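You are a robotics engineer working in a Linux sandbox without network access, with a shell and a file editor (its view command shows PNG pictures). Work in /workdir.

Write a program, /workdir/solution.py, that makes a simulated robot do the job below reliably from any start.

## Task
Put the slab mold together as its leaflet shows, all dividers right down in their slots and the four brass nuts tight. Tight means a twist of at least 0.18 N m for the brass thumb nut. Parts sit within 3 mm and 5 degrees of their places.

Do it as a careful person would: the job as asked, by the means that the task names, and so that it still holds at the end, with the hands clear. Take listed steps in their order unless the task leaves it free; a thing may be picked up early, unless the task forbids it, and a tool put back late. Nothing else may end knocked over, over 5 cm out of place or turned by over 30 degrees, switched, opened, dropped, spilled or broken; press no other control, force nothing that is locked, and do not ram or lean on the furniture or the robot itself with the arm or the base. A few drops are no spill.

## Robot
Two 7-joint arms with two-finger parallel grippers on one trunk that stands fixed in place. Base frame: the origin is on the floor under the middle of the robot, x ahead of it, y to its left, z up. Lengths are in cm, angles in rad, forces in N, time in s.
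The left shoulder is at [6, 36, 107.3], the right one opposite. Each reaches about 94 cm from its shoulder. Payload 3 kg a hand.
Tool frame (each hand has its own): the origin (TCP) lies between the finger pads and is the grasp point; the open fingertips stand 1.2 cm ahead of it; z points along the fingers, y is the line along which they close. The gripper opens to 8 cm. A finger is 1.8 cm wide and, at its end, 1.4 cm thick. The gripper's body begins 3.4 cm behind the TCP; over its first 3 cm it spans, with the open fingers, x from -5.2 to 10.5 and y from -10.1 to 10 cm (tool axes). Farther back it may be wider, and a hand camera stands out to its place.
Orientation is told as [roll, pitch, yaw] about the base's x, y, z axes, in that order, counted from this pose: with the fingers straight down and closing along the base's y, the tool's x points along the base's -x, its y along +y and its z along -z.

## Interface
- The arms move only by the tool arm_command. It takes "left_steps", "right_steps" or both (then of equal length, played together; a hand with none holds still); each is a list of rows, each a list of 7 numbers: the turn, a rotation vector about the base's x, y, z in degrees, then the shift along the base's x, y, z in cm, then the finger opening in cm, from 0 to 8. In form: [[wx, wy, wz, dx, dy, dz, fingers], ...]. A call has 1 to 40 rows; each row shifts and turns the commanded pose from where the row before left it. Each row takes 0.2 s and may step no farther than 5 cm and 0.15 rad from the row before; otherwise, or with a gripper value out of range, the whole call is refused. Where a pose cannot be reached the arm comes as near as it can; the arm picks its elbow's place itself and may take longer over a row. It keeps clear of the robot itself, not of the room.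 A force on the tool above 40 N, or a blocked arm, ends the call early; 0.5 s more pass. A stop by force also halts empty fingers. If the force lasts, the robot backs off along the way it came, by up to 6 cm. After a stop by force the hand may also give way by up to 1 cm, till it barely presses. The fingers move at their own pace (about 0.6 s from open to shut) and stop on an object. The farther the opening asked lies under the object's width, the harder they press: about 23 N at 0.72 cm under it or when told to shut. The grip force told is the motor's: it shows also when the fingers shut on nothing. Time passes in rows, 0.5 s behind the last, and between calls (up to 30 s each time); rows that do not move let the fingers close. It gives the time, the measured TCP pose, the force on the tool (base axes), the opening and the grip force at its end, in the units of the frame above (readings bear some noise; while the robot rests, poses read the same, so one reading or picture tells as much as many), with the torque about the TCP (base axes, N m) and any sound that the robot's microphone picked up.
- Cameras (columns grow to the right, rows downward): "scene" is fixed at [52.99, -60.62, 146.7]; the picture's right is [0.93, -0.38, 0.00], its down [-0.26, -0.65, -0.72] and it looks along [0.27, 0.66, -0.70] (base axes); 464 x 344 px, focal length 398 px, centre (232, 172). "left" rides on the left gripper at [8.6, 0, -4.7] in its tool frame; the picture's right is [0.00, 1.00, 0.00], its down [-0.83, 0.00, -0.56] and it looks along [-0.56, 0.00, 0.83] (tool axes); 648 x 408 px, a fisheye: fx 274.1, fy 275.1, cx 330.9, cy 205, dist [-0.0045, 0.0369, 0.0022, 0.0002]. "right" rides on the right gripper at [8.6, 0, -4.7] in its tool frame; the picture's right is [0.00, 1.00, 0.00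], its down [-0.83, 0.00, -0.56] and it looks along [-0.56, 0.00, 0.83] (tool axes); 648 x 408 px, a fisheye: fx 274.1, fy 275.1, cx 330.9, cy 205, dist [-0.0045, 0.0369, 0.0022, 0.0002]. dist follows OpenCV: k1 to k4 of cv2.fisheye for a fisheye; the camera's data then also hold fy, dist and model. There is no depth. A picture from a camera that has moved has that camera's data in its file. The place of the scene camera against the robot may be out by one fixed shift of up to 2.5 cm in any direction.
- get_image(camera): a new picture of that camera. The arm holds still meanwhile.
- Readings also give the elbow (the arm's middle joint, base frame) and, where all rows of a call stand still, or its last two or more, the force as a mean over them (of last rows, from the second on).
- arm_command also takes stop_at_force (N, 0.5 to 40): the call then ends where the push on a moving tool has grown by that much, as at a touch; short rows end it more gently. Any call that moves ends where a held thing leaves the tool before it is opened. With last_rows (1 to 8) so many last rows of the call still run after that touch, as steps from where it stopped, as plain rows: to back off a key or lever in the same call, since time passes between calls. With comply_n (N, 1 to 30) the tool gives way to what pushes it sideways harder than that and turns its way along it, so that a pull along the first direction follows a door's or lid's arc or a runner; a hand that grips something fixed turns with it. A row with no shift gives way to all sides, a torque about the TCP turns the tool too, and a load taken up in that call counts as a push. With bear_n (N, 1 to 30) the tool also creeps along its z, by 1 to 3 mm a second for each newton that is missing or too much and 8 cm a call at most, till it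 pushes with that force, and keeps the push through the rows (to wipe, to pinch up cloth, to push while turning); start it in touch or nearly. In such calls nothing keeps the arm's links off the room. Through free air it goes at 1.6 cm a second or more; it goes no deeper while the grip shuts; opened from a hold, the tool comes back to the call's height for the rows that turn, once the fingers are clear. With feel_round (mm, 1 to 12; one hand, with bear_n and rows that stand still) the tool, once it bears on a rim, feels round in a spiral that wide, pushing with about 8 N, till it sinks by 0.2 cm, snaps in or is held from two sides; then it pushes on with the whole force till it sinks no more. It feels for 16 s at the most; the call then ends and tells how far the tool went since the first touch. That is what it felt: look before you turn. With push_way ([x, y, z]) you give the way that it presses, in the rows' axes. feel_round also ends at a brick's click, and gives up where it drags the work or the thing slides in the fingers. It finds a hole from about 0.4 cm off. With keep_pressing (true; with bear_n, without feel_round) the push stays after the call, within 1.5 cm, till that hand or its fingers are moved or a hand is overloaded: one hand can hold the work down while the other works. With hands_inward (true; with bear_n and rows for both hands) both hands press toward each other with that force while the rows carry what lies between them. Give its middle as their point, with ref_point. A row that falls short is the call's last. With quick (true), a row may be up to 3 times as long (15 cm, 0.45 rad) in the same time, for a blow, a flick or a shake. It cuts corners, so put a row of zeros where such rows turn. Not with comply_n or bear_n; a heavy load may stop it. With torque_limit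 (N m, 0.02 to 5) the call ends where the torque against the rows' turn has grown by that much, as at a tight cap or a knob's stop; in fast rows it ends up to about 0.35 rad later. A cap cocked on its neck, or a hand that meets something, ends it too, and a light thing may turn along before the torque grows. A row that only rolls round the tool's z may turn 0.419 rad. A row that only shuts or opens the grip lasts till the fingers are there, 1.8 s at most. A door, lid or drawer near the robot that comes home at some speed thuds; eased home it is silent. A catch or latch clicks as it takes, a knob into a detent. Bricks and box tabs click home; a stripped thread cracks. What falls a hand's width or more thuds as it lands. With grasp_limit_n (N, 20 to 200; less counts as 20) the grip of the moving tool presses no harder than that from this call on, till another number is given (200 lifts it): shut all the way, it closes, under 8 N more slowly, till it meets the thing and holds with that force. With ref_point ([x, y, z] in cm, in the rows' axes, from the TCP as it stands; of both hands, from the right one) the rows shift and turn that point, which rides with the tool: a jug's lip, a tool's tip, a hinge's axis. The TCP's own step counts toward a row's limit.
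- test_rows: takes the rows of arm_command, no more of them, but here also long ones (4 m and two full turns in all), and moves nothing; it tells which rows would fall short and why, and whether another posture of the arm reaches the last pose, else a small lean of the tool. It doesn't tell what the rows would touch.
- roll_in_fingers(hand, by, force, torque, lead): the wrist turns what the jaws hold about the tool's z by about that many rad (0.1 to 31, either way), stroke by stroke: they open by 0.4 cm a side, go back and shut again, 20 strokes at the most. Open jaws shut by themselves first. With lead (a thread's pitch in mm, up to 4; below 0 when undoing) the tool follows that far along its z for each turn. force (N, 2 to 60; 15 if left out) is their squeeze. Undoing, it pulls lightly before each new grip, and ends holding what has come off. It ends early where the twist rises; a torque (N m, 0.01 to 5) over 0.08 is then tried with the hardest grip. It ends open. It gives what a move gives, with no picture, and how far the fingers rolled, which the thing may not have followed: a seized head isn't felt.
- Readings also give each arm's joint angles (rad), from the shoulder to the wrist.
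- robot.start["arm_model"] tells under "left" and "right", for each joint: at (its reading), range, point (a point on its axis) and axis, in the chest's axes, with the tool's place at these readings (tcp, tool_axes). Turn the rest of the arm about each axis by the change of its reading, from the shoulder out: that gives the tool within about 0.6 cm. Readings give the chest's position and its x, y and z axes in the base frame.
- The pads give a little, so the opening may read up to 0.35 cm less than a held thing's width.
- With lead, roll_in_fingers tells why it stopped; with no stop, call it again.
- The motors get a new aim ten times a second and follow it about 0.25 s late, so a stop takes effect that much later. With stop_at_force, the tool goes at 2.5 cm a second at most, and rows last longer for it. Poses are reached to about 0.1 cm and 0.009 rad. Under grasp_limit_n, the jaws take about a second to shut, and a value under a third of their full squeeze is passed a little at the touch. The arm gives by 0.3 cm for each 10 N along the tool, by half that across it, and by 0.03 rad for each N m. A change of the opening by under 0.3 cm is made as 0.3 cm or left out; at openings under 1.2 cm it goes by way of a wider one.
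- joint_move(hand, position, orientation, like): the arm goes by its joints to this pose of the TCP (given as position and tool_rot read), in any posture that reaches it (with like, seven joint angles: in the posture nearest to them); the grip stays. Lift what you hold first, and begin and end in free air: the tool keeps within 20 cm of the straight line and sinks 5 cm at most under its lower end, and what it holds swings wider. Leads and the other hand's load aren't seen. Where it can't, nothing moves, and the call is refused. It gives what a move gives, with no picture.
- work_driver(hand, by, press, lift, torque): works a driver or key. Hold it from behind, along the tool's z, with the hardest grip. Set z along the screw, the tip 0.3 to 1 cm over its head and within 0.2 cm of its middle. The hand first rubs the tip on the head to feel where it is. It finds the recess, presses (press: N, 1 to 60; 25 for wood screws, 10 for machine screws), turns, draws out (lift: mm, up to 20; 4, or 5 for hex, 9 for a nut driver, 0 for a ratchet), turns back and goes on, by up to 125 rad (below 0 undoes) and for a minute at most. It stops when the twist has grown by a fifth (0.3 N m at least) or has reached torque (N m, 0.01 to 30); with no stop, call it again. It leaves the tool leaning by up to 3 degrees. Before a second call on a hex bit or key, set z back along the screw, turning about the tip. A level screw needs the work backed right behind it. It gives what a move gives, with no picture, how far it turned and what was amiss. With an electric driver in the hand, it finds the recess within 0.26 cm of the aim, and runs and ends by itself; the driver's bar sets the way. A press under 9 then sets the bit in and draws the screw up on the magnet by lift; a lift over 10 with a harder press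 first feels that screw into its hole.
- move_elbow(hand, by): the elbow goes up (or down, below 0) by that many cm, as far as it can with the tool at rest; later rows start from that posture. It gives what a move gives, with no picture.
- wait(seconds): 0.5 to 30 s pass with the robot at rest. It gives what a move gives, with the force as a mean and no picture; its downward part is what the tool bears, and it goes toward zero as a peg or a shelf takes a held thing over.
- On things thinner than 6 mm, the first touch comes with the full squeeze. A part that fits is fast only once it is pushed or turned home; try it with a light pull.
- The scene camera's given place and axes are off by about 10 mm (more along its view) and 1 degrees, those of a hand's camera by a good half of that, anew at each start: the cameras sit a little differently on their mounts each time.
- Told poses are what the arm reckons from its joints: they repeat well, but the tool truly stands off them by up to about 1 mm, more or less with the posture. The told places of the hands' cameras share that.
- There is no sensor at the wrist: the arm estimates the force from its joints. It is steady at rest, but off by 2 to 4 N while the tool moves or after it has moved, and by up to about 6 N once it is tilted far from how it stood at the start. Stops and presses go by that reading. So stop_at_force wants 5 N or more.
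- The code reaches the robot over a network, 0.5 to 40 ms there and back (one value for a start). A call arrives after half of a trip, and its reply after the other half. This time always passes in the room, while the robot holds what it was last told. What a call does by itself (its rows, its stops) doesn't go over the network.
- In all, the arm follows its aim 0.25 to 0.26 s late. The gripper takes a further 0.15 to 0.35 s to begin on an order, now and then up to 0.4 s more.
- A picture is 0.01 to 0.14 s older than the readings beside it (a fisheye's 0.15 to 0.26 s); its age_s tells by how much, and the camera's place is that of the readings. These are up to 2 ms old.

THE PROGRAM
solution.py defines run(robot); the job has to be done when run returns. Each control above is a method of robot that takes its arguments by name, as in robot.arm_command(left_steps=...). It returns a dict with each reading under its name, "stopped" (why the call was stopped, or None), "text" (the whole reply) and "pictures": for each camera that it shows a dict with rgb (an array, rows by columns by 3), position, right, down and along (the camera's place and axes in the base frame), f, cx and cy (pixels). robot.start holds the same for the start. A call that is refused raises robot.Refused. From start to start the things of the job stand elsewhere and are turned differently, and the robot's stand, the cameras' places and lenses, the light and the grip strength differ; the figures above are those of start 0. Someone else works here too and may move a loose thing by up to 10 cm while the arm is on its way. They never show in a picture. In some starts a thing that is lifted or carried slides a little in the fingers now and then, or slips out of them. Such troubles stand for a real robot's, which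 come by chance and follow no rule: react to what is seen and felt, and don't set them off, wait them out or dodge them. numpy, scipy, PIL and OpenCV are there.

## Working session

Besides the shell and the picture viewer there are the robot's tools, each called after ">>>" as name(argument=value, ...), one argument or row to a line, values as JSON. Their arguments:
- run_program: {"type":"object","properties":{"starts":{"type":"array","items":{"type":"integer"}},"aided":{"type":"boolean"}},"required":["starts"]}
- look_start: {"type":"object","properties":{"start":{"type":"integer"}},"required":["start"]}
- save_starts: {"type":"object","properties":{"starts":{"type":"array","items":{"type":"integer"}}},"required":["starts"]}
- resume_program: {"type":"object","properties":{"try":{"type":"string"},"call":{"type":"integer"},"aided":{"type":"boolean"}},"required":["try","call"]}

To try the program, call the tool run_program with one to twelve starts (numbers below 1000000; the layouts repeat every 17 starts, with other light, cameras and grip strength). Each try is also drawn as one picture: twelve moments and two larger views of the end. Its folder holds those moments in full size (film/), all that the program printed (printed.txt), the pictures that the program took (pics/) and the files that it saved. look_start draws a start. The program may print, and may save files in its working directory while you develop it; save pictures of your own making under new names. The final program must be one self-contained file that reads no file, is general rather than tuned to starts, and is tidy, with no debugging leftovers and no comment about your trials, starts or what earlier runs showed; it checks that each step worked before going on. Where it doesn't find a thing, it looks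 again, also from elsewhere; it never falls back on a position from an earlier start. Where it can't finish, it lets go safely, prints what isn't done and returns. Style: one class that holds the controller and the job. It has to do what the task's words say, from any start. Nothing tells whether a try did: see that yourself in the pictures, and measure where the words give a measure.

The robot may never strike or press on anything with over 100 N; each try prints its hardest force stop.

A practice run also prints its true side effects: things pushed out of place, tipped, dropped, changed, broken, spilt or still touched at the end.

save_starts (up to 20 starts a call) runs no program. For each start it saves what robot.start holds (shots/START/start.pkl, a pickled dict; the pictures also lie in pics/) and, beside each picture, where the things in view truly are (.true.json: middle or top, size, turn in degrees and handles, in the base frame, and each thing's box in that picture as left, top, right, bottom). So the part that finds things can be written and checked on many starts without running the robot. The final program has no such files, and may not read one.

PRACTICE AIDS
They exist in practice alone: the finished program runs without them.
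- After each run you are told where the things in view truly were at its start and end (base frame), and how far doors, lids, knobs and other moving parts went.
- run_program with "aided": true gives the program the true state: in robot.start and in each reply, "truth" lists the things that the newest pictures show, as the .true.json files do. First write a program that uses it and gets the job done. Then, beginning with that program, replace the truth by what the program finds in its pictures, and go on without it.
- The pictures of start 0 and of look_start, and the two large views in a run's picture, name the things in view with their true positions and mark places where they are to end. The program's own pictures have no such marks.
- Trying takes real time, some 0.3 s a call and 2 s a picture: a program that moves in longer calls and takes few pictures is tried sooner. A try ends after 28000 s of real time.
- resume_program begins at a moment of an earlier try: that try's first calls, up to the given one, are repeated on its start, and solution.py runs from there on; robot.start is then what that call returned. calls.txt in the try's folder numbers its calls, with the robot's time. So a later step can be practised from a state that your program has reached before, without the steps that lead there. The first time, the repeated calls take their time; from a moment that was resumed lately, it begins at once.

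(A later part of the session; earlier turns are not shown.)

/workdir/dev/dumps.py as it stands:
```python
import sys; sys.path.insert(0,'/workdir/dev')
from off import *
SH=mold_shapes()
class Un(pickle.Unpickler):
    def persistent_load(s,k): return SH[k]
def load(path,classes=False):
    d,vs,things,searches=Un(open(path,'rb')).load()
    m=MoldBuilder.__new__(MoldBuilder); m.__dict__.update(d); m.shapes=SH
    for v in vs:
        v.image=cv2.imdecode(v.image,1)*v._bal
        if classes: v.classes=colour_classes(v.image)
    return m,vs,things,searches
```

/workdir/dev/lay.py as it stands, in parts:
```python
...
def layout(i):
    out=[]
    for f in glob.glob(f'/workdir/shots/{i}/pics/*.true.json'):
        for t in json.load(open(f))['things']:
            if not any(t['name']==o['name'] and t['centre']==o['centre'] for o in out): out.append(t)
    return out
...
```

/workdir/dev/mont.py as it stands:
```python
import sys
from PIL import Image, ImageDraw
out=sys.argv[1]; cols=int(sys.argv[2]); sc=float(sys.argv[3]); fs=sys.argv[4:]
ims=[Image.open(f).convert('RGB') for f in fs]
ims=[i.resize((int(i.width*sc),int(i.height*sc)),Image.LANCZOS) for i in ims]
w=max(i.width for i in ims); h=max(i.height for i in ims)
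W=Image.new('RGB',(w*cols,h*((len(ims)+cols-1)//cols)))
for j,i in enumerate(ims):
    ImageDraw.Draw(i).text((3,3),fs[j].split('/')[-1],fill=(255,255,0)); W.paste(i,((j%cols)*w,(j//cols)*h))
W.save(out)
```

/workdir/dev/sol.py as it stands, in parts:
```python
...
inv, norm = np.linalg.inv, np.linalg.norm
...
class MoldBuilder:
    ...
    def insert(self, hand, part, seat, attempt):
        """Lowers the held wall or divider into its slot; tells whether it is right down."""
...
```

```bash
cd /workdir && cat > dev/t_track.py <<'E'
import sys; sys.path.insert(0,'/workdir/dev')
from dumps import *
run=sys.argv[1]; keys=sys.argv[2].split(',')
last=None
for f in sorted(glob.glob(f'/workdir/runs/{run}/dump/*.pkl')):
    d,vs,things,_=Un(open(f,'rb')).load()
    ts=[t for t in d['_truth'] if any(k in t['name'] for k in keys) and (len(sys.argv)<4 or t['centre'][1]<float(sys.argv[3]))]
    s=' '.join('%s(%.1f,%.1f,%.1f)y%.0ft%d'%(t['name'][0],*t['centre'],t['yaw'],t['tilt']) for t in sorted(ts,key=lambda t:(t['name'],t['centre'][1])))
    if s and s!=last: print(f[-8:-4],s)
    last=s or last
E
export OMP_NUM_THREADS=1; python dev/t_track.py 016_start43 holder,divider -9 | cut -c1-230; python dev/t_track.py 016_start28 holder,divider -9| cut -c1-230;  python dev/t_track.py 016_start35 holder,divider 0| cut -c1-230
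```

```text
0108 c(77.1,-29.5,77.5)y6t0 c(76.8,-26.2,77.5)y6t0 c(76.4,-22.9,77.5)y6t0 c(76.1,-19.6,77.5)y6t0 l(75.8,-16.3,77.5)y6t0 l(75.5,-13.0,77.5)y6t0
0130 c(77.1,-29.5,77.5)y6t0 c(76.8,-26.2,77.5)y6t0 c(76.4,-22.9,77.5)y6t0 c(76.1,-19.6,77.5)y6t0 d(76.3,-21.2,74.9)y-84t0 l(75.8,-16.3,77.5)y6t0 l(75.5,-13.0,77.5)y6t0
0169 c(77.1,-29.5,77.5)y6t0 c(76.8,-26.2,77.5)y6t0 c(76.4,-22.9,77.5)y6t0 c(76.1,-19.6,77.5)y6t0 l(75.8,-16.3,77.5)y6t0 l(75.5,-13.0,77.5)y6t0
0192 c(77.1,-29.5,77.5)y6t0 c(76.8,-26.2,77.5)y6t0 c(76.4,-22.9,77.5)y6t0 c(76.1,-19.6,77.5)y6t0 d(76.3,-21.2,74.9)y-84t0 l(75.8,-16.3,77.5)y6t0 l(75.5,-13.0,77.5)y6t0
0211 c(77.1,-29.5,77.5)y6t0 c(76.8,-26.2,77.5)y6t0 c(76.4,-22.9,77.5)y6t0 c(76.1,-19.6,77.5)y6t0 l(75.8,-16.3,77.5)y6t0 l(75.5,-13.0,77.5)y6t0
0231 c(77.1,-29.5,77.5)y6t0 c(76.8,-26.2,77.5)y6t0 c(76.4,-22.9,77.5)y6t0 c(76.1,-19.6,77.5)y6t0 d(76.3,-21.2,74.9)y-84t0 l(75.8,-16.3,77.5)y6t0 l(75.5,-13.0,77.5)y6t0
0269 c(77.1,-29.5,77.5)y6t0 c(76.8,-26.2,77.5)y6t0 c(76.4,-22.9,77.5)y6t0 c(76.1,-19.6,77.5)y6t0 l(75.8,-16.3,77.5)y6t0 l(75.5,-13.0,77.5)y6t0
0288 c(77.1,-29.5,77.5)y6t0 c(76.8,-26.2,77.5)y6t0 c(76.4,-22.9,77.5)y6t0 c(76.1,-19.6,77.5)y6t0 d(76.3,-21.2,74.9)y-84t0 l(75.8,-16.3,77.5)y6t0 l(75.5,-13.0,77.5)y6t0
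0333 c(77.1,-29.5,77.5)y6t0 c(76.8,-26.2,77.5)y6t0 c(76.4,-22.9,77.5)y6t0 c(76.1,-19.6,77.5)y6t0 l(75.8,-16.3,77.5)y6t0 l(75.5,-13.0,77.5)y6t0
0355 c(77.1,-29.5,77.5)y6t0 c(76.8,-26.2,77.5)y6t0 c(76.4,-22.9,77.5)y6t0 c(76.1,-19.6,77.5)y6t0 d(76.3,-21.2,74.9)y-84t0 l(75.8,-16.3,77.5)y6t0 l(75.5,-13.0,77.5)y6t0
0366 c(77.1,-28.9,77.5)y6t6 c(76.7,-25.6,77.5)y6t5 c(76.4,-22.3,77.5)y6t6 c(76.1,-19.0,77.5)y6t6 d(76.3,-20.9,74.9)y-84t0 l(75.8,-16.0,85.1)y6t2 l(75.4,-12.5,77.5)y6t6
0375 c(77.1,-28.9,77.5)y6t6 c(76.7,-25.6,77.5)y6t5 c(76.4,-22.3,77.5)y6t6 c(76.1,-19.0,77.5)y6t6 l(75.4,-12.5,77.5)y6t6
0416 c(77.1,-28.9,77.5)y6t6 c(76.7,-25.6,77.5)y6t5 c(76.4,-22.3,77.5)y6t6 c(76.1,-19.0,77.5)y6t6 d(76.3,-20.9,74.9)y-84t0 l(61.9,-20.1,86.4)y90t0 l(75.4,-12.5,77.5)y6t6
0423 c(77.1,-28.9,77.5)y6t6 c(76.7,-25.6,77.5)y6t5 c(76.4,-22.3,77.5)y6t6 c(76.1,-19.0,77.5)y6t6 l(75.4,-12.5,77.5)y6t6
0442 c(77.1,-28.9,77.5)y6t6 c(76.7,-25.6,77.5)y6t5 c(76.4,-22.3,77.5)y6t6 c(76.1,-19.0,77.5)y6t6 d(76.3,-20.9,74.9)y-84t0 l(75.4,-12.5,77.5)y6t6
0513 c(77.0,-28.4,77.5)y6t6 c(76.6,-25.1,77.5)y6t6 c(76.3,-21.9,77.5)y6t6 c(76.0,-18.6,77.5)y6t6 d(76.2,-20.5,74.9)y-84t0 l(75.4,-12.3,86.2)y6t2
0522 c(77.0,-28.4,77.5)y6t6 c(76.6,-25.1,77.5)y6t6 c(76.3,-21.9,77.5)y6t6 c(76.0,-18.6,77.5)y6t6
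0565 c(77.0,-28.4,77.5)y6t6 c(76.6,-25.1,77.5)y6t6 c(76.3,-21.9,77.5)y6t6 c(76.0,-18.6,77.5)y6t6 d(76.2,-20.5,74.9)y-84t0 l(63.9,-19.9,86.4)y90t0
0572 c(77.0,-28.4,77.5)y6t6 c(76.6,-25.1,77.5)y6t6 c(76.3,-21.9,77.5)y6t6 c(76.0,-18.6,77.5)y6t6
0586 c(77.0,-28.4,77.5)y6t6 c(76.6,-25.1,77.5)y6t6 c(76.3,-21.9,77.5)y6t6 c(76.0,-18.6,77.5)y6t6 d(76.2,-20.5,74.9)y-84t0 l(63.9,-19.9,86.4)y90t0
0593 c(77.0,-28.4,77.5)y6t6 c(76.6,-25.1,77.5)y6t6 c(76.3,-21.9,77.5)y6t6 c(76.0,-18.6,77.5)y6t6
0607 c(77.0,-28.4,77.5)y6t6 c(76.6,-25.1,77.5)y6t6 c(76.3,-21.9,77.5)y6t6 c(76.0,-18.6,77.5)y6t6 d(76.2,-20.5,74.9)y-84t0 l(63.9,-19.8,86.3)y90t0
0614 c(77.0,-28.4,77.5)y6t6 c(76.6,-25.1,77.5)y6t6 c(76.3,-21.9,77.5)y6t6 c(76.0,-18.6,77.5)y6t6
0640 c(77.0,-28.4,77.5)y6t6 c(76.6,-25.1,77.5)y6t6 c(76.3,-21.9,77.5)y6t6 c(76.0,-18.6,77.5)y6t6 d(76.2,-20.5,74.9)y-84t0
0717 c(76.9,-28.3,86.3)y6t3 c(76.7,-25.1,77.5)y6t0 c(76.3,-21.8,77.5)y6t0 c(76.0,-18.5,77.5)y6t0 d(76.2,-20.2,74.9)y-84t0
0724 c(76.7,-25.1,77.5)y6t0 c(76.3,-21.8,77.5)y6t0 c(76.0,-18.5,77.5)y6t0
0755 c(76.7,-25.1,77.5)y6t0 c(76.3,-21.8,77.5)y6t0 c(76.0,-18.5,77.5)y6t0 d(76.2,-20.2,74.9)y-84t0
0831 c(76.6,-24.9,77.5)y6t0 c(76.4,-21.9,77.5)y6t6 c(76.2,-20.1,77.9)y6t39 d(76.2,-20.0,74.9)y-84t0
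0842 c(76.6,-24.8,86.3)y6t0 c(76.3,-21.8,77.5)y6t6 c(76.2,-20.0,77.9)y6t39 d(76.2,-19.9,74.9)y-84t0
0849 c(76.3,-21.8,77.5)y6t6 c(76.2,-20.0,77.9)y6t39
0108 c(85.9,-28.0,77.5)y13t0 c(85.2,-24.8,77.5)y13t0 c(84.4,-21.6,77.5)y13t0 c(83.7,-18.4,77.5)y13t0 l(83.0,-15.1,77.5)y13t0 l(82.2,-11.9,77.5)y13t0
0130 c(85.9,-28.0,77.5)y13t0 c(85.2,-24.8,77.5)y13t0 c(84.4,-21.6,77.5)y13t0 c(83.7,-18.4,77.5)y13t0 d(84.1,-20.0,74.9)y-77t0 l(83.0,-15.1,77.5)y13t0 l(82.2,-11.9,77.5)y13t0
0150 c(85.9,-28.0,77.5)y13t0 c(85.2,-24.8,77.5)y13t0 c(84.4,-21.6,77.5)y13t0 c(83.7,-18.4,77.5)y13t0 l(83.0,-15.1,77.5)y13t0 l(82.2,-11.9,77.5)y13t0
0179 c(85.9,-28.0,77.5)y13t0 c(85.2,-24.8,77.5)y13t0 c(84.4,-21.6,77.5)y13t0 c(83.7,-18.4,77.5)y13t0 d(84.1,-20.0,74.9)y-77t0 l(83.0,-15.1,77.5)y13t0 l(82.2,-11.9,77.5)y13t0
0198 c(85.9,-28.0,77.5)y13t0 c(85.2,-24.8,77.5)y13t0 c(84.4,-21.6,77.5)y13t0 c(83.7,-18.4,77.5)y13t0 l(83.0,-15.1,77.5)y13t0 l(82.2,-11.9,77.5)y13t0
0218 c(85.9,-28.0,77.5)y13t0 c(85.2,-24.8,77.5)y13t0 c(84.4,-21.6,77.5)y13t0 c(83.7,-18.4,77.5)y13t0 d(84.1,-20.0,74.9)y-77t0 l(83.0,-15.1,77.5)y13t0 l(82.2,-11.9,77.5)y13t0
0252 c(85.9,-28.0,77.5)y13t0 c(85.2,-24.8,77.5)y13t0 c(84.4,-21.6,77.5)y13t0 c(83.7,-18.4,77.5)y13t0 l(83.0,-15.1,77.5)y13t0 l(82.2,-11.9,77.5)y13t0
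0283 c(85.9,-28.0,77.5)y13t0 c(85.2,-24.8,77.5)y13t0 c(84.4,-21.6,77.5)y13t0 c(83.7,-18.4,77.5)y13t0 d(84.1,-20.0,74.9)y-77t0 l(83.0,-15.1,77.5)y13t0 l(82.2,-11.9,77.5)y13t0
0294 c(85.9,-28.0,77.5)y13t0 c(85.2,-24.8,77.5)y13t0 c(84.4,-21.6,77.5)y13t0 c(83.7,-18.4,77.5)y13t0 l(83.0,-15.1,77.5)y13t0 l(82.2,-11.9,77.5)y13t0
0323 c(85.9,-28.0,77.5)y13t0 c(85.2,-24.8,77.5)y13t0 c(84.4,-21.6,77.5)y13t0 c(83.7,-18.4,77.5)y13t0 d(84.1,-20.0,74.9)y-77t0 l(83.0,-15.1,77.5)y13t0 l(82.2,-11.9,77.5)y13t0
0334 c(86.0,-28.3,77.5)y13t4 c(85.3,-25.1,77.5)y13t4 c(84.5,-21.9,77.5)y13t4 c(83.8,-18.7,77.5)y13t4 d(84.1,-20.1,74.9)y-77t0 l(83.0,-15.5,77.5)y13t4 l(82.2,-12.1,86.3)y13t0
0343 c(86.0,-28.3,77.5)y13t4 c(85.3,-25.1,77.5)y13t4 c(84.5,-21.9,77.5)y13t4 c(83.8,-18.7,77.5)y13t4 l(83.0,-15.5,77.5)y13t4
0367 c(86.0,-28.3,77.5)y13t4 c(85.3,-25.1,77.5)y13t4 c(84.5,-21.9,77.5)y13t4 c(83.8,-18.7,77.5)y13t4 d(84.1,-20.1,74.9)y-77t0 l(83.0,-15.5,77.5)y13t4
0378 c(86.1,-28.4,77.5)y13t0 c(85.4,-25.4,77.5)y13t4 c(84.6,-22.0,77.5)y13t0 c(83.8,-18.8,77.5)y13t0 d(84.2,-20.3,74.9)y-77t0 l(83.1,-15.7,86.2)y13t3
0387 c(86.1,-28.4,77.5)y13t0 c(85.4,-25.4,77.5)y13t4 c(84.6,-22.0,77.5)y13t0 c(83.8,-18.8,77.5)y13t0
0417 c(86.1,-28.4,77.5)y13t0 c(85.4,-25.4,77.5)y13t4 c(84.6,-22.0,77.5)y13t0 c(83.8,-18.8,77.5)y13t0 d(84.2,-20.3,74.9)y-77t0
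0428 c(86.2,-28.6,77.5)y14t0 c(85.4,-25.4,77.5)y14t0 c(84.6,-22.2,77.5)y14t0 c(83.9,-18.9,86.3)y14t0 d(84.2,-20.5,74.9)y-76t0
0435 c(86.2,-28.6,77.5)y14t0 c(85.4,-25.4,77.5)y14t0 c(84.6,-22.2,77.5)y14t0
0474 c(86.2,-28.6,77.5)y14t0 c(85.4,-25.4,77.5)y14t0 c(84.6,-22.2,77.5)y14t0 d(84.2,-20.5,74.9)y-76t0
0485 c(86.2,-28.7,77.5)y14t0 c(85.5,-25.5,77.5)y14t0 c(84.7,-22.3,86.3)y14t0 d(84.3,-20.6,74.9)y-76t0
0492 c(86.2,-28.7,77.5)y14t0 c(85.5,-25.5,77.5)y14t0
0529 c(86.2,-28.7,77.5)y14t0 c(85.5,-25.5,77.5)y14t0 c(68.0,-20.0,86.3)y0t0 d(84.3,-20.6,74.9)y-76t0
0536 c(86.2,-28.7,77.5)y14t0 c(85.5,-25.5,77.5)y14t0
0562 c(86.2,-28.7,77.5)y14t0 c(85.5,-25.5,77.5)y14t0 d(84.3,-20.6,74.9)y-76t0
0108 c(72.0,-18.5,77.5)y-5t0 c(72.2,-15.2,77.5)y-5t0 c(72.5,-11.9,77.5)y-5t0 c(72.8,-8.6,77.5)y-5t0 l(73.1,-5.3,77.5)y-5t0 l(73.3,-2.0,77.5)y-5t0
0130 c(72.0,-18.5,77.5)y-5t0 c(72.2,-15.2,77.5)y-5t0 c(72.5,-11.9,77.5)y-5t0 c(72.8,-8.6,77.5)y-5t0 d(72.7,-10.2,74.9)y-95t0 l(73.1,-5.3,77.5)y-5t0 l(73.3,-2.0,77.5)y-5t0
0160 c(72.0,-18.5,77.5)y-5t0 c(72.2,-15.2,77.5)y-5t0 c(72.5,-11.9,77.5)y-5t0 c(72.8,-8.6,77.5)y-5t0 l(73.1,-5.3,77.5)y-5t0 l(73.3,-2.0,77.5)y-5t0
0183 c(72.0,-18.5,77.5)y-5t0 c(72.2,-15.2,77.5)y-5t0 c(72.5,-11.9,77.5)y-5t0 c(72.8,-8.6,77.5)y-5t0 d(72.7,-10.2,74.9)y-95t0 l(73.1,-5.3,77.5)y-5t0 l(73.3,-2.0,77.5)y-5t0
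0223 c(72.0,-18.5,77.5)y-5t0 c(72.2,-15.2,77.5)y-5t0 c(72.5,-11.9,77.5)y-5t0 c(72.8,-8.6,77.5)y-5t0 l(73.1,-5.3,77.5)y-5t0 l(73.3,-2.0,77.5)y-5t0
0243 c(72.0,-18.5,77.5)y-5t0 c(72.2,-15.2,77.5)y-5t0 c(72.5,-11.9,77.5)y-5t0 c(72.8,-8.6,77.5)y-5t0 d(72.7,-10.2,74.9)y-95t0 l(73.1,-5.3,77.5)y-5t0 l(73.3,-2.0,77.5)y-5t0
0245 c(72.0,-18.5,77.5)y-5t0 c(72.2,-15.2,77.5)y-5t0 c(72.5,-11.9,77.5)y-5t0 c(72.8,-8.6,77.5)y-5t0 l(73.1,-5.3,77.5)y-5t0 l(73.3,-2.0,77.5)y-5t0
0261 c(72.0,-18.5,77.5)y-5t0 c(72.2,-15.2,77.5)y-5t0 c(72.5,-11.9,77.5)y-5t0 c(72.8,-8.6,77.5)y-5t0 d(72.7,-10.2,74.9)y-95t0 l(73.1,-5.3,77.5)y-5t0 l(73.3,-2.0,77.5)y-5t0
0281 c(72.0,-18.5,77.5)y-5t0 c(72.2,-15.2,77.5)y-5t0 c(72.5,-11.9,77.5)y-5t0 c(72.8,-8.6,77.5)y-5t0 l(73.1,-5.3,77.5)y-5t0 l(73.3,-2.0,77.5)y-5t0
0301 c(72.0,-18.5,77.5)y-5t0 c(72.2,-15.2,77.5)y-5t0 c(72.5,-11.9,77.5)y-5t0 c(72.8,-8.6,77.5)y-5t0 d(72.7,-10.2,74.9)y-95t0 l(73.1,-5.3,77.5)y-5t0 l(73.3,-2.0,77.5)y-5t0
0350 c(71.9,-18.8,77.5)y-5t6 c(72.2,-15.5,77.5)y-5t5 c(72.5,-12.2,77.5)y-5t5 c(72.8,-9.0,77.5)y-5t5 d(72.6,-10.4,74.9)y-95t0 l(73.0,-5.7,77.5)y-5t5 l(73.3,-2.1,86.2)y-5t0
0359 c(71.9,-18.8,77.5)y-5t6 c(72.2,-15.5,77.5)y-5t5 c(72.5,-12.2,77.5)y-5t5 c(72.8,-9.0,77.5)y-5t5 l(73.0,-5.7,77.5)y-5t5
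0361 c(71.9,-18.8,77.5)y-5t6 c(72.2,-15.5,77.5)y-5t5 c(72.5,-12.2,77.5)y-5t5 c(72.8,-9.0,77.5)y-5t5 d(72.6,-10.4,74.9)y-95t0 l(73.0,-5.7,77.5)y-5t5
```

```bash
cd /workdir && export OMP_NUM_THREADS=1; cat dev/lay.py; ls shots; python - <<'E'
import sys; sys.path.insert(0,'dev')
from lay import layout
for s in range(17):
    L=layout(s)
    if s==0: print(L[:3] if isinstance(L,list) else L)
E
```

```text
import json,glob,numpy as np,cv2
def layout(i):
    out=[]
    for f in glob.glob(f'/workdir/shots/{i}/pics/*.true.json'):
        for t in json.load(open(f))['things']:
            if not any(t['name']==o['name'] and t['centre']==o['centre'] for o in out): out.append(t)
    return out
if __name__=='__main__':
    ims=[]; S=4
    for i in range(17):
        im=np.full((50*S+20,105*S,3),235,np.uint8)
        px=lambda p:(int((70-p[1])*S),int((102-p[0])*S))
        L=layout(i)
        for t in sorted(L,key=lambda t:-t['size'][0]*t['size'][1]):
            a=np.radians(t['yaw']); R=np.array([[np.cos(a),-np.sin(a)],[np.sin(a),np.cos(a)]])
            c=[np.array(t['centre'][:2])+R@(np.array(t['size'][:2])*s/2) for s in np.array([(1,1),(1,-1),(-1,-1),(-1,1)])]
            n=t['name']; col=(40,60,120) if 'wall' in n else (200,100,0) if 'long div' in n else (0,170,220) if 'cross' in n or 'nut' in n else (150,150,150)
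            cv2.polylines(im,[np.int32([px(p) for p in c])],True,col,1,cv2.LINE_AA)
        for y in (36,-36): cv2.circle(im,px((6,y)),int(78.5*S),(0,200,0),1)
        cv2.line(im,px((56.5,70)),px((56.5,-35)),(0,0,0)); cv2.putText(im,str(i),(3,15),0,.5,(0,0,255))
        cv2.rectangle(im,(0,0),(im.shape[1]-1,im.shape[0]-1),(0,0,0))
        ims.append(im)
        print(i,sorted({t['name'] for t in L}) if i==0 else '',[(t['name'][:7],t['centre'][:2],t['yaw']) for t in L if 'wall' in t['name'] or 'base' in t['name']], [t['centre'][:2] for t in L if 'nut' in t['name']])
    ims.append(ims[0]*0)
    cv2.imwrite('/workdir/v/lay.png',np.vstack([np.hstack(ims[k:k+3]) for k in range(0,18,3)]))
0
1
10
11
12
13
14
15
16
2
3
4
5
6
7
8
9
[{'name': 'long mold wall', 'centre': [83.0, 24.2, 76.0], 'size': [24.4, 1.8, 4.0], 'yaw': 3.0, 'tilt': 0, 'foot_top_z': [74.0, 78.0], 'box': [179, 112, 261, 149]}, {'name': 'short mold wall', 'centre': [63.7, -2.0, 76.0], 'size': [13.0, 1.2, 4.0], 'yaw': 125.0, 'tilt': 0, 'foot_top_z': [74.0, 78.0], 'box': [159, 198, 209, 236]}, {'name': 'long divider', 'centre': [71.7, -11.4, 77.5], 'size': [18.8, 0.3, 5.9], 'yaw': -3.0, 'tilt': 0, 'foot_top_z': [74.6, 80.5], 'box': [189, 218, 274, 253]}]
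```

```bash
cd /workdir && head -12 runs/016_start35/log.txt | cut -c1-250; grep "base\[T\]" runs/016_start35/log.txt | cut -c1-200;  for s in 32 38 42; do echo "== $s"; grep -E "base\[T\]" runs/016_start$s/log.txt | cut -c1-200 | tail -5; done
```

```text
101 114s found missing [] b(80,17)74 l(83,35)94 l(81,40)92 s(69,10)93 s(64,23)93 b(73,-2)92 b(73,-5)88 y(73,-9)82 y(72,-18)85 y(73,-15)83 y(73,-12)85 n(76,47)82 n(62,43)79 n(88,51)79 n(68,47)86 h(73,-10)54
101 114s found missing [] b(80,17)74 l(83,35)94 l(81,40)92 s(69,10)93 s(64,23)93 b(73,-2)92 b(73,-5)88 y(73,-9)82 y(72,-18)85 y(73,-15)83 y(73,-12)85 n(76,47)82 n(62,43)79 n(88,51)79 n(68,47)86 h(73,-10)54
101 114s === STEP 0 the first long wall
108 156s   measure True long[T] m0.86 n478 [82.29 34.96 73.35 0.07 0.20 6.00] E[-0.20 0.06 -0.65] y-0.0 t0
112 162s   measure True long[T] m0.74 n275 [82.31 34.98 73.37 0.10 0.21 6.01] E[-0.19 0.08 -0.63] y0.0 t0
114 164s approach True long left cost 2.0 off -0.0 lean 5 skew 0.00 [82.31 34.98 73.37]
115 166s grip left 0.0 1.8 36.6
119 170s   measure True long[left] m0.60 n202 [-0.12 -0.17 -0.09 -0.02 -0.02 0.08] E[-0.36 0.04 -0.65] y0.2 t0
128 182s   measure True base[T] m0.89 n614 [79.96 16.52 73.24 0.09 -0.02 90.10] E[-0.04 -0.29 -0.71] y0.1 t0
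130 183s   measure True long[left] m0.56 n194 [-0.09 -0.14 -0.11 0.02 -0.37 -0.21] E[-0.15 -0.32 -0.60] y0.2 t0
150 202s   lined up [0.05 0.04 0.04 0.05 0.01 0.02]
151 209s STOP arm_command stopped in row 31 (left hand): force's line, as far along as t
128 182s   measure True base[T] m0.89 n614 [79.96 16.52 73.24 0.09 -0.02 90.10] E[-0.04 -0.29 -0.71] y0.1 t0
217 304s   measure True base[T] m0.90 n525 [71.15 16.58 73.30 0.03 -0.05 90.21] E[-0.05 -0.32 -0.65] y0.2 t0 l86/448
243 339s   measure True base[T] m0.80 n465 [71.14 16.60 73.23 0.04 -0.09 90.26] E[-0.07 -0.31 -0.72] y0.3 t0 l88/835
281 387s   measure True base[T] m0.87 n579 [71.50 16.80 73.29 0.03 -0.02 90.19] E[0.30 -0.10 -0.66] y0.2 t0 l96/519 l93/1242
321 438s   measure True base[T] m0.86 n430 [71.50 16.80 73.32 -0.00 0.03 90.17] E[0.30 -0.10 -0.63] y0.2 t0 l91/565 l95/1119 s97/641
359 485s   measure True base[T] m0.38 n365 [71.11 16.84 73.51 -0.27 0.23 90.27] E[-0.09 -0.04 -0.44] y0.3 t0 l91/695 l87/716 s83/194 s95/242
== 32
342 477s   measure True base[T] m0.42 n438 [66.09 6.85 73.93 -0.05 0.00 90.96] E[-0.12 -0.05 -0.02] y1.0 t0 l90/1115 l78/547 s79/639
386 531s   measure True base[T] m0.63 n247 [66.19 6.63 73.96 -0.01 0.01 90.19] E[-0.01 -0.27 0.01] y0.2 t0 l90/993 l86/1007 s87/272 s88/354
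442 597s   measure True base[T] m0.64 n246 [66.19 6.61 73.96 -0.01 -0.01 90.21] E[-0.01 -0.29 0.01] y0.2 t0 l85/1025 l79/1064 s81/263 s69/302 b58/528
492 656s   measure True base[T] m0.62 n397 [66.14 6.89 73.97 0.01 -0.03 90.32] E[-0.06 -0.01 0.02] y0.3 t0 l86/1063 l82/591 s73/467 s72/517 b65/852 b76/919
544 716s   measure False base[T] m0.21 n293 [66.14 6.89 73.97 0.01 -0.03 90.32] E[-0.06 -0.01 0.02] y0.3 t0 l84/1002 l76/579 s79/484 s70/529 b68/829 b60/722 y82/419
== 38
451 610s   measure True base[T] m0.65 n246 [66.20 6.58 73.94 -0.01 0.01 90.52] E[0.10 -0.32 -0.01] y-0.5 t0 l86/984 l90/990 s92/350 s79/278
512 682s   measure True base[T] m0.68 n244 [66.21 6.53 73.94 -0.00 0.02 90.55] E[0.11 -0.37 -0.01] y-0.5 t0 l85/1059 l87/1012 s78/320 b60/547 s75/257
546 729s   measure True base[T] m0.62 n411 [65.85 6.80 73.95 0.04 -0.01 90.47] E[-0.25 -0.10 -0.00] y-0.5 t0 l75/638 l86/1012 s87/506 b64/885 b81/957 s75/436
598 790s   measure True base[T] m0.35 n323 [65.76 6.77 73.95 0.01 -0.02 90.46] E[-0.34 -0.13 -0.00] y-0.5 t0 l78/655 l78/970 s90/485 b64/795 b65/655 y81/424 s88/448
632 836s   measure False base[T] m0.26 n329 [65.76 6.77 73.95 0.01 -0.02 90.46] E[-0.34 -0.13 -0.00] y-0.5 t0 l72/990 l85/889 s93/422 b63/728 b50/776 y77/442 y77/373 s89/456
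== 42
451 639s   measure True base[T] m0.81 n267 [66.32 7.00 73.96 0.03 0.06 90.62] E[0.02 0.00 0.01] y-0.4 t0 l88/880 l92/820 s75/254 s75/427 b60/399
493 693s   measure True base[T] m0.63 n419 [66.01 7.08 73.98 -0.04 0.01 90.71] E[-0.29 0.08 0.03] y-0.3 t0 l82/614 l81/1025 s85/443 s89/496 b73/714 b61/847
535 744s   measure True base[T] m0.32 n312 [65.98 7.13 73.94 0.02 0.03 90.79] E[-0.32 0.13 -0.01] y-0.2 t0 l81/593 l81/957 s90/506 s92/518 b72/721 b70/788 y54/437
567 786s   measure True base[T] m0.30 n314 [65.99 7.13 73.95 -0.01 0.02 90.74] E[-0.31 0.13 -0.00] y-0.3 t0 l79/679 l85/884 s92/478 s80/521 b61/779 b63/736 y81/435 y77/379
601 831s   measure False base[T] m0.26 n304 [65.99 7.13 73.95 -0.01 0.02 90.74] E[-0.31 0.13 -0.00] y-0.3 t0 l75/580 l81/920 s84/400 s86/422 b60/378 b63/629 y78/356 y79/290 y58/256
```

```bash
cd /workdir && ls runs/016_start42/fit | tail -8; ls runs/016_start35/pics | head -8; cat runs/016_start35/pics/001_*.json | head -c 900; python dev/mont.py v/a.png 1 1 $(ls runs/016_start42/fit/* | sort -t/ -k4 -n | tail -2)
```

```text
563_right.jpg
566_right.jpg
569_right.jpg
583_right.jpg
587_right.jpg
594_right.jpg
597_right.jpg
600_right.jpg
000_left.json
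000_left.png
000_right.json
000_right.png
000_scene.json
000_scene.png
007_right.json
007_right.pngcat: 'runs/016_start35/pics/001_*.json': No such file or directory
```

View /workdir/v/a.png

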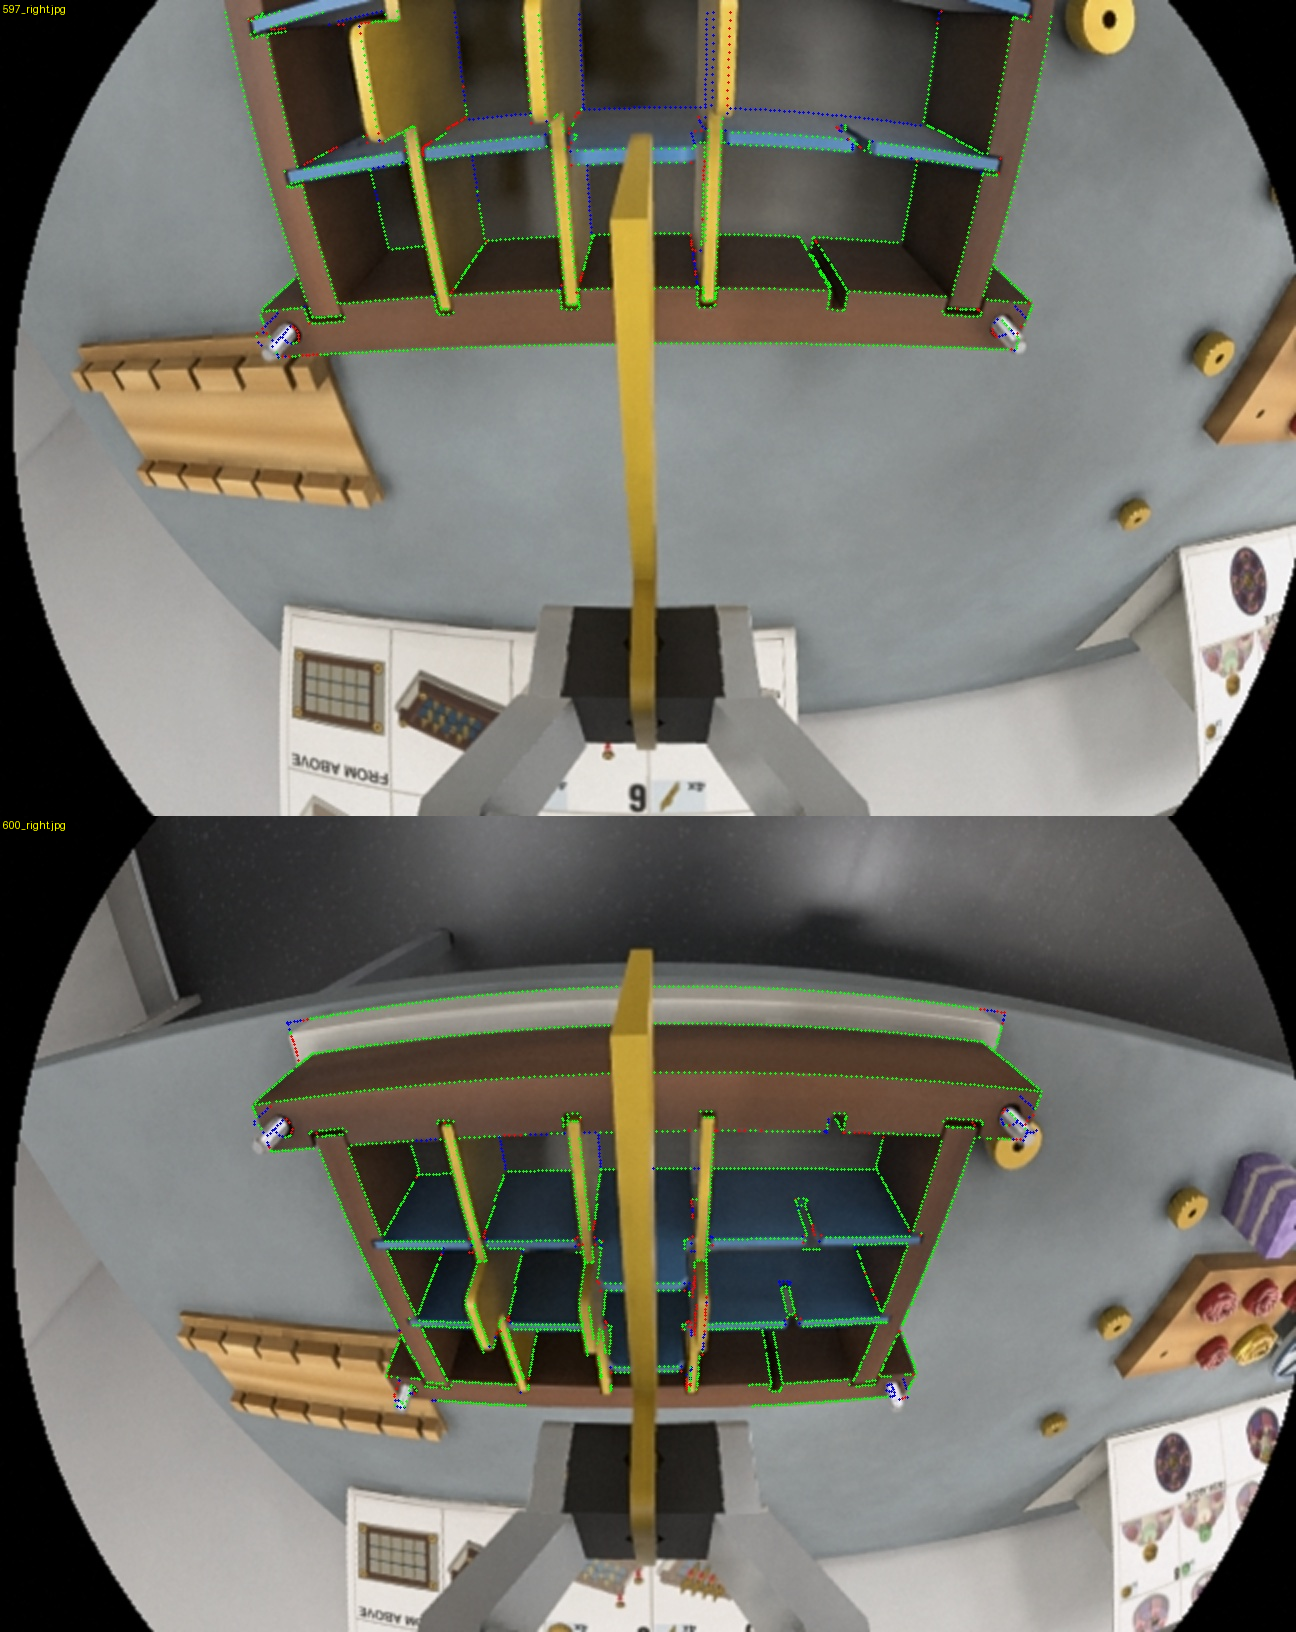

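```bash
cd /workdir && export OMP_NUM_THREADS=1; cat > dev/t_moved.py <<'E'
import sys; sys.path.insert(0,'/workdir/dev')
import glob,json,numpy as np
from lay import layout
for d in sorted(glob.glob(f'/workdir/runs/{sys.argv[1]}_start*')):
    s=int(d.split('start')[1]); L=layout(s%17); seen=set(); out=[]
    for f in sorted(glob.glob(d+'/pics/*.true.json'),key=lambda f:int(f.split('/')[-1].split('_')[0]))[:int(sys.argv[2])]:
        for t in json.load(open(f))['things']:
            same=[o for o in L if o['name']==t['name']]
            k=(t['name'],tuple(t['centre']))
            if same and k not in seen:
                seen.add(k); o=min(same,key=lambda o:np.linalg.norm(np.subtract(o['centre'],t['centre'])))
                if np.linalg.norm(np.subtract(o['centre'],t['centre']))>.5: out.append((f.split('/')[-1][:8],t['name'],o['centre'],o['yaw'],t['centre'],t['yaw']))
    print(s,len(seen),out[:3])
E
python dev/t_moved.py 016 26; ls runs/016_start35/pics | grep -c true; python dev/lay.py | cut -c1-330
```

```text
19 0 []
22 0 []
24 0 []
28 0 []
32 0 []
34 0 []
35 0 []
38 0 []
42 0 []
43 0 []
44 0 []
48 0 []
0
0 ['brass thumb nut', 'cross divider', 'divider holder', 'long divider', 'long mold wall', 'purple soap wedge', 'short mold wall'] [('long mo', [83.0, 24.2], 3.0), ('short m', [63.7, -2.0], 125.0), ('long mo', [81.7, 28.8], -2.0), ('short m', [63.9, 18.7], -67.0)] [[72.1, 40.1], [65.7, 29.4], [77.1, 35.8], [85.8, 33.9]]
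1  [('long mo', [82.5, 34.9], 6.0), ('short m', [68.3, 9.8], -82.0), ('long mo', [81.0, 40.3], 0.0), ('short m', [64.3, 23.2], 129.0)] [[61.4, 43.0], [67.6, 46.6], [76.3, 46.7], [88.0, 50.7]]
2  [('long mo', [80.1, 26.6], 0.0), ('short m', [63.6, -6.6], 64.0), ('long mo', [81.8, 30.3], 0.0), ('short m', [63.0, 17.9], 68.0)] [[66.3, 38.8], [62.0, 33.9], [84.1, 41.6], [92.6, 39.2]]
3  [('long mo', [70.4, 23.8], -180.0), ('short m', [66.5, 0.9], -86.0), ('long mo', [75.6, 30.4], 8.0), ('short m', [67.6, -14.7], -93.0)] [[59.5, 33.9], [73.4, 38.4], [84.0, 41.1], [92.4, 26.0]]
4  [('long mo', [78.3, 24.2], 4.0), ('short m', [65.5, 5.4], -113.0), ('long mo', [84.4, 29.7], -2.0), ('short m', [59.2, 19.6], 85.0)] [[69.6, 35.3], [64.1, 35.5], [83.0, 38.0], [92.4, 36.8]]
5  [('long mo', [79.4, 23.2], -4.0), ('short m', [65.6, -2.3], 84.0), ('long mo', [78.1, 29.6], -3.0), ('short m', [63.3, 13.7], 58.0)] [[62.2, 34.0], [74.0, 36.6], [68.3, 36.1], [93.6, 32.0]]
6  [('long mo', [88.7, 23.4], 2.0), ('short m', [60.5, -7.7], -83.0), ('long mo', [87.7, 29.1], -1.0), ('short m', [63.0, 10.9], 96.0)] [[61.2, 38.0], [72.7, 23.7], [74.6, 39.7], [71.8, 31.9]]
7  [('long mo', [81.9, 22.9], 1.0), ('short m', [63.0, -10.8], -106.0), ('long mo', [79.3, 27.0], -1.0), ('short m', [64.6, 12.4], -62.0)] [[62.2, 35.4], [76.1, 38.3], [86.2, 32.7], [86.3, 39.7]]
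8  [('long mo', [87.5, 25.7], 1.0), ('short m', [67.3, -6.0], 103.0), ('long mo', [81.1, 30.8], 2.0), ('short m', [64.5, 14.4], -135.0)] [[66.5, 39.0], [63.0, 23.2], [76.7, 39.5], [90.9, 42.8]]
9  [('long mo', [79.1, 24.3], 1.0), ('short m', [90.8, -21.3], 84.0), ('long mo', [82.3, 29.0], 5.0), ('short m', [66.0, 13.1], 78.0)] [[65.6, 33.3], [73.7, 34.4], [81.4, 33.7], [87.3, 40.3]]
10  [('long mo', [84.0, 23.7], -3.0), ('short m', [64.2, -5.2], 34.0), ('long mo', [93.1, 38.9], 63.0), ('short m', [63.6, 12.8], -56.0)] [[62.9, 26.0], [72.2, 35.9], [76.4, 28.5], [78.7, 34.4]]
11  [('long mo', [80.6, 25.0], -9.0), ('short m', [66.3, -14.2], 77.0), ('long mo', [79.2, 31.0], -2.0), ('short m', [63.9, 18.8], -84.0)] [[70.6, 36.4], [75.3, 36.3], [80.5, 36.8], [92.3, 38.5]]
12  [('long mo', [76.9, 25.5], -2.0), ('short m', [58.2, 16.4], -89.0), ('long mo', [81.0, 30.3], 0.0), ('short m', [64.1, 8.8], -62.0)] [[65.4, 35.0], [82.1, 41.0], [77.2, 34.9], [92.6, 37.3]]
13  [('long mo', [72.6, 25.5], -173.0), ('short m', [63.6, -15.9], -73.0), ('long mo', [85.6, 31.7], 3.0), ('short m', [63.5, 17.1], 149.0)] [[64.7, 32.3], [64.5, 38.9], [81.8, 38.2], [91.8, 38.1]]
14  [('long mo', [78.3, 25.3], 1.0), ('short m', [65.5, -20.4], 110.0), ('long mo', [82.5, 29.3], -1.0), ('short m', [63.3, 13.3], 145.0)] [[65.0, 36.6], [71.1, 35.1], [79.3, 35.4], [91.2, 36.0]]
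15  [('long mo', [81.7, 24.9], -5.0), ('short m', [63.7, -3.8], -101.0), ('long mo', [77.3, 31.5], 4.0), ('short m', [64.6, 12.6], -124.0)] [[64.4, 37.8], [64.0, 25.0], [78.1, 40.9], [88.4, 39.3]]
16  [('long mo', [80.8, 24.6], 10.0), ('short m', [65.4, -12.4], 102.0), ('long mo', [81.0, 30.3], 0.0), ('short m', [62.6, 4.6], 97.0)] [[62.1, 24.0], [73.8, 38.2], [83.8, 41.1], [78.8, 35.2]]
```

View /workdir/v/lay.png

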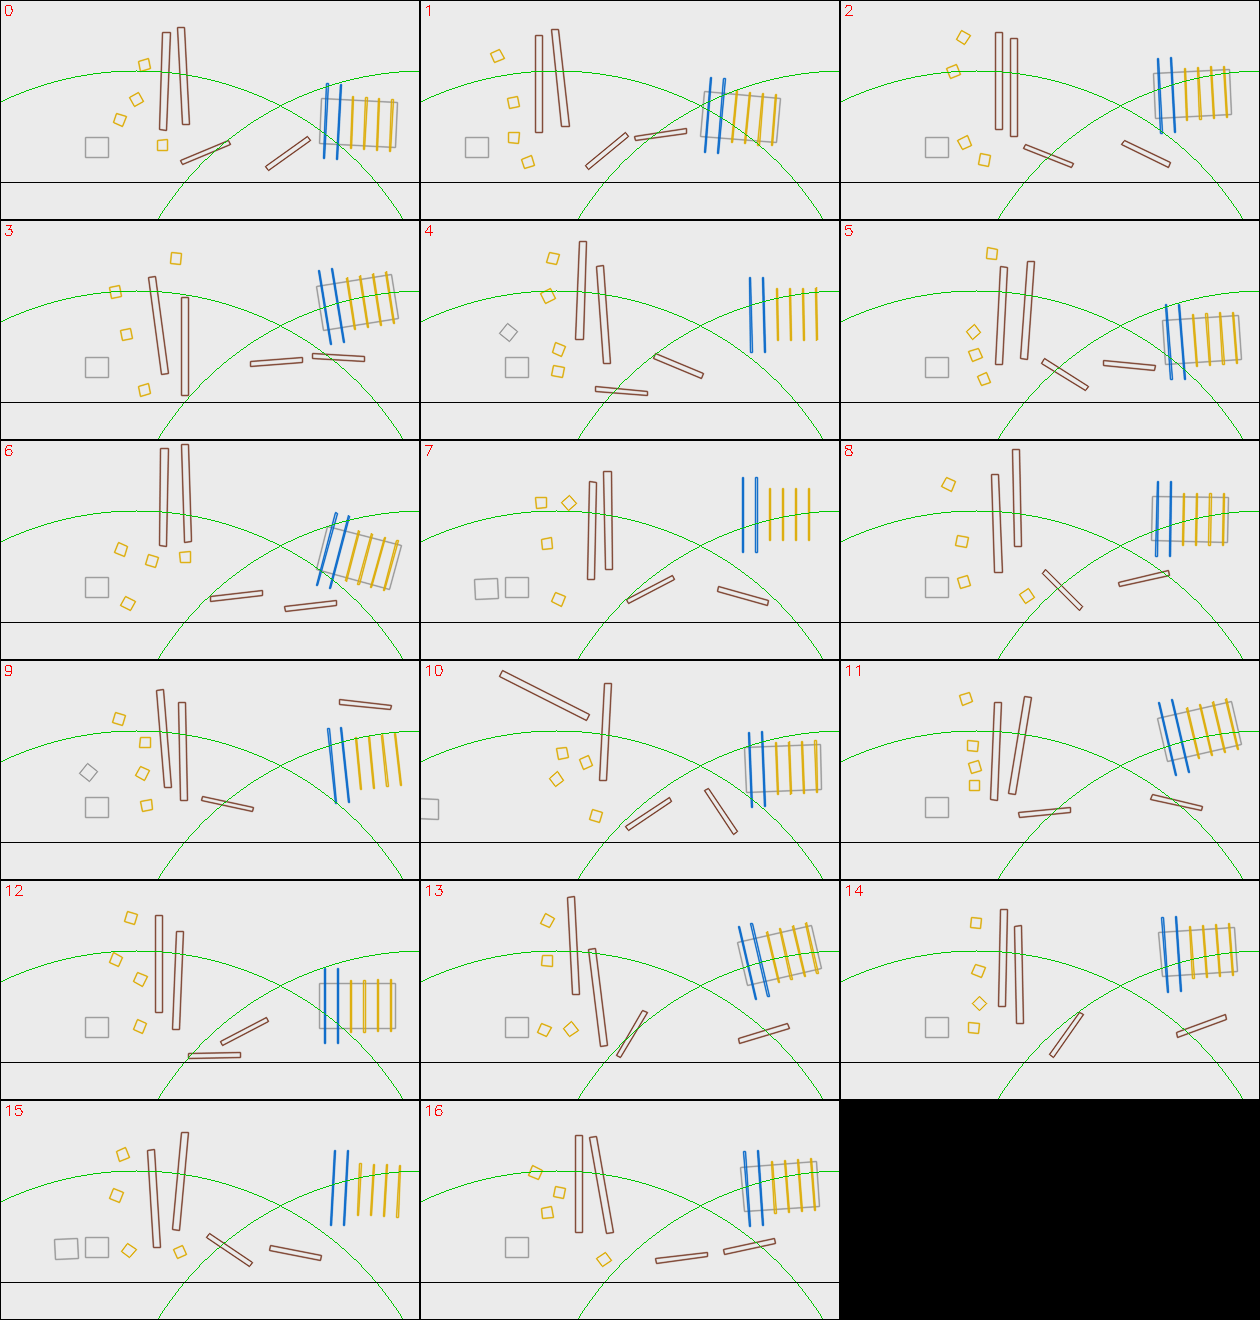

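```bash
cd /workdir && export OMP_NUM_THREADS=1; cat > dev/t_moved.py <<'E'
import sys; sys.path.insert(0,'/workdir/dev')
from dumps import *
for d in sorted(glob.glob(f'/workdir/runs/{sys.argv[1]}_start*')):
    s=int(d.split('start')[1]); L=layout(s%17); seen=set(); out=[]
    for f in sorted(glob.glob(d+'/dump/*.pkl')):
        for t in Un(open(f,'rb')).load()[0]['_truth']:
            same=[o for o in L if o['name']==t['name']]
            k=(t['name'],tuple(np.round(t['centre'])))
            if same and k not in seen and abs(t['centre'][2]-same[0]['centre'][2])<.3:
                seen.add(k); o=min(same,key=lambda o:np.linalg.norm(np.subtract(o['centre'],t['centre'])))
                if np.linalg.norm(np.subtract(o['centre'],t['centre']))>1.2: out.append((f[-8:-4],t['name'][:12],o['centre'][:2],t['centre'][:2]))
    print(s,len(seen),out[:4])
E
python dev/t_moved.py 016
```

```text
19 0 []
22 20 []
24 20 [('0137', 'long mold wa', [79.3, 27.0], [76.2, 27.9]), ('0913', 'brass thumb ', [86.2, 32.7], [82.2, 33.8]), ('0989', 'brass thumb ', [86.2, 32.7], [82.4, 35.9])]
28 23 [('0294', 'purple soap ', [65.1, 45.8], [64.7, 53.3])]
32 18 [('0206', 'short mold w', [63.7, -3.8], [64.0, -14.1])]
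34 19 [('0790', 'brass thumb ', [77.1, 35.8], [80.0, 33.9])]
35 19 []
38 19 [('0272', 'short mold w', [59.2, 19.6], [67.8, 24.0]), ('0291', 'red soap peo', [73.9, 47.9], [80.5, 54.5])]
42 18 [('0214', 'short mold w', [67.3, -6.0], [66.2, -14.1])]
43 24 [('0313', 'short mold w', [90.8, -21.3], [62.2, -22.0])]
44 16 [('0171', 'purple soap ', [64.7, 68.3], [65.1, 45.8])]
48 17 [('0129', 'long mold wa', [78.3, 25.3], [76.0, 24.0])]
```

```bash
cd /workdir && ls runs/016_start35/pics | head -64 | tr '\n' ' '; cat runs/016_start35/pics/007_right.json; python - <<'E'
import pickle
d=pickle.load(open('/workdir/shots/0/start.pkl','rb'))
print(d.keys()); print(d['arm_model']['left'])
print({k:v for k,v in d['pictures']['left'].items() if k!='rgb'})
E
```

```text
000_left.json 000_left.png 000_right.json 000_right.png 000_scene.json 000_scene.png 007_right.json 007_right.png 011_right.json 011_right.png 014_right.json 014_right.png 017_right.json 017_right.png 021_right.json 021_right.png 024_right.json 024_right.png 028_right.json 028_right.png 031_right.json 031_right.png 039_left.json 039_left.png 042_left.json 042_left.png 046_left.json 046_left.png 049_left.json 049_left.png 053_left.json 053_left.png 056_left.json 056_left.png 060_left.json 060_left.png 063_left.json 063_left.png 066_left.json 066_left.png 070_left.json 070_left.png 076_left.json 076_left.png 082_left.json 082_left.png 088_left.json 088_left.png 094_left.json 094_left.png 101_right.json 101_right.png 107_right.json 107_right.png 113_right.json 113_right.png 118_right.json 118_right.png 127_left.json 127_left.png 131_left.json 131_left.png 139_left.json 139_left.png {"position": [68.34, -25.72, 102.26], "right": [0.0308, -0.9996, 0.0011], "down": [-0.9947, -0.0306, 0.0981], "along": [-0.098, -0.0041, -0.9952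], "f": 274.1, "cx": 330.9, "cy": 205.0, "fy": 275.1, "dist": [-0.0045, 0.0369, 0.0022, 0.0002], "model": "fisheye", "age_s": 0.233}dict_keys(['stopped', 'text', 'time', 'left_position', 'left_tool_rot', 'left_ft_force', 'left_moment', 'left_grip_width', 'left_gripper_force', 'left_joint angles', 'left_elbow', 'right_position', 'right_tool_rot', 'right_ft_force', 'right_moment', 'right_grip_width', 'right_gripper_force', 'right_joint angles', 'right_elbow', 'chest position', 'chest axes', 'pictures', 'arm_model'])
{'at': [-0.01868, -0.39951, 0.09721, 2.46231, 0.03962, 1.07809, 0.05166], 'range': [[-2.86234, 2.86234], [-1.72788, 1.72788], [-2.86234, 2.86234], [0.10472, 3.03687], [-2.86234, 2.86234], [-0.57596, 3.12414], [-3.64774, 2.07694]], 'point': [[6.0, 36.0, 0.0], [6.0, 36.0, 0.0], [-6.29, 35.77, 29.11], [1.29, 35.11, 32.31], [38.95, 32.85, 21.39], [38.95, 32.85, 21.39], [47.73, 32.42, 10.68]], 'axis': [[0.0, 0.0, -1.0], [-0.0186, 0.9998, 0.0], [0.389, 0.0073, -0.9212], [0.0708, 0.9968, 0.0377], [-0.8797, 0.0446, 0.4734], [0.0521, 0.9986, 0.0028], [0.0003, -0.0028, 1.0]], 'slides': [False, False, False, False, False, False, False], 'tcp': [47.73, 32.45, 0.68], 'tool_axes': [[-1.0, 0.0004, 0.0003], [0.0004, 1.0, 0.0028], [-0.0003, 0.0028, -1.0]]}
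{'position': array([ 39.09,  32.44, 112.76]), 'right': array([9.0e-04, 1.0e+00, 2.7e-03]), 'down': array([ 0.8284, -0.0023,  0.5603]), 'along': array([ 0.5603,  0.0017, -0.8284]), 'f': 274.1, 'cx': 330.9, 'cy': 205.0, 'fy': 275.1, 'dist': array([-0.0045,  0.0369,  0.0022,  0.0002]), 'model': 'fisheye', 'age_s': 0.2}
```

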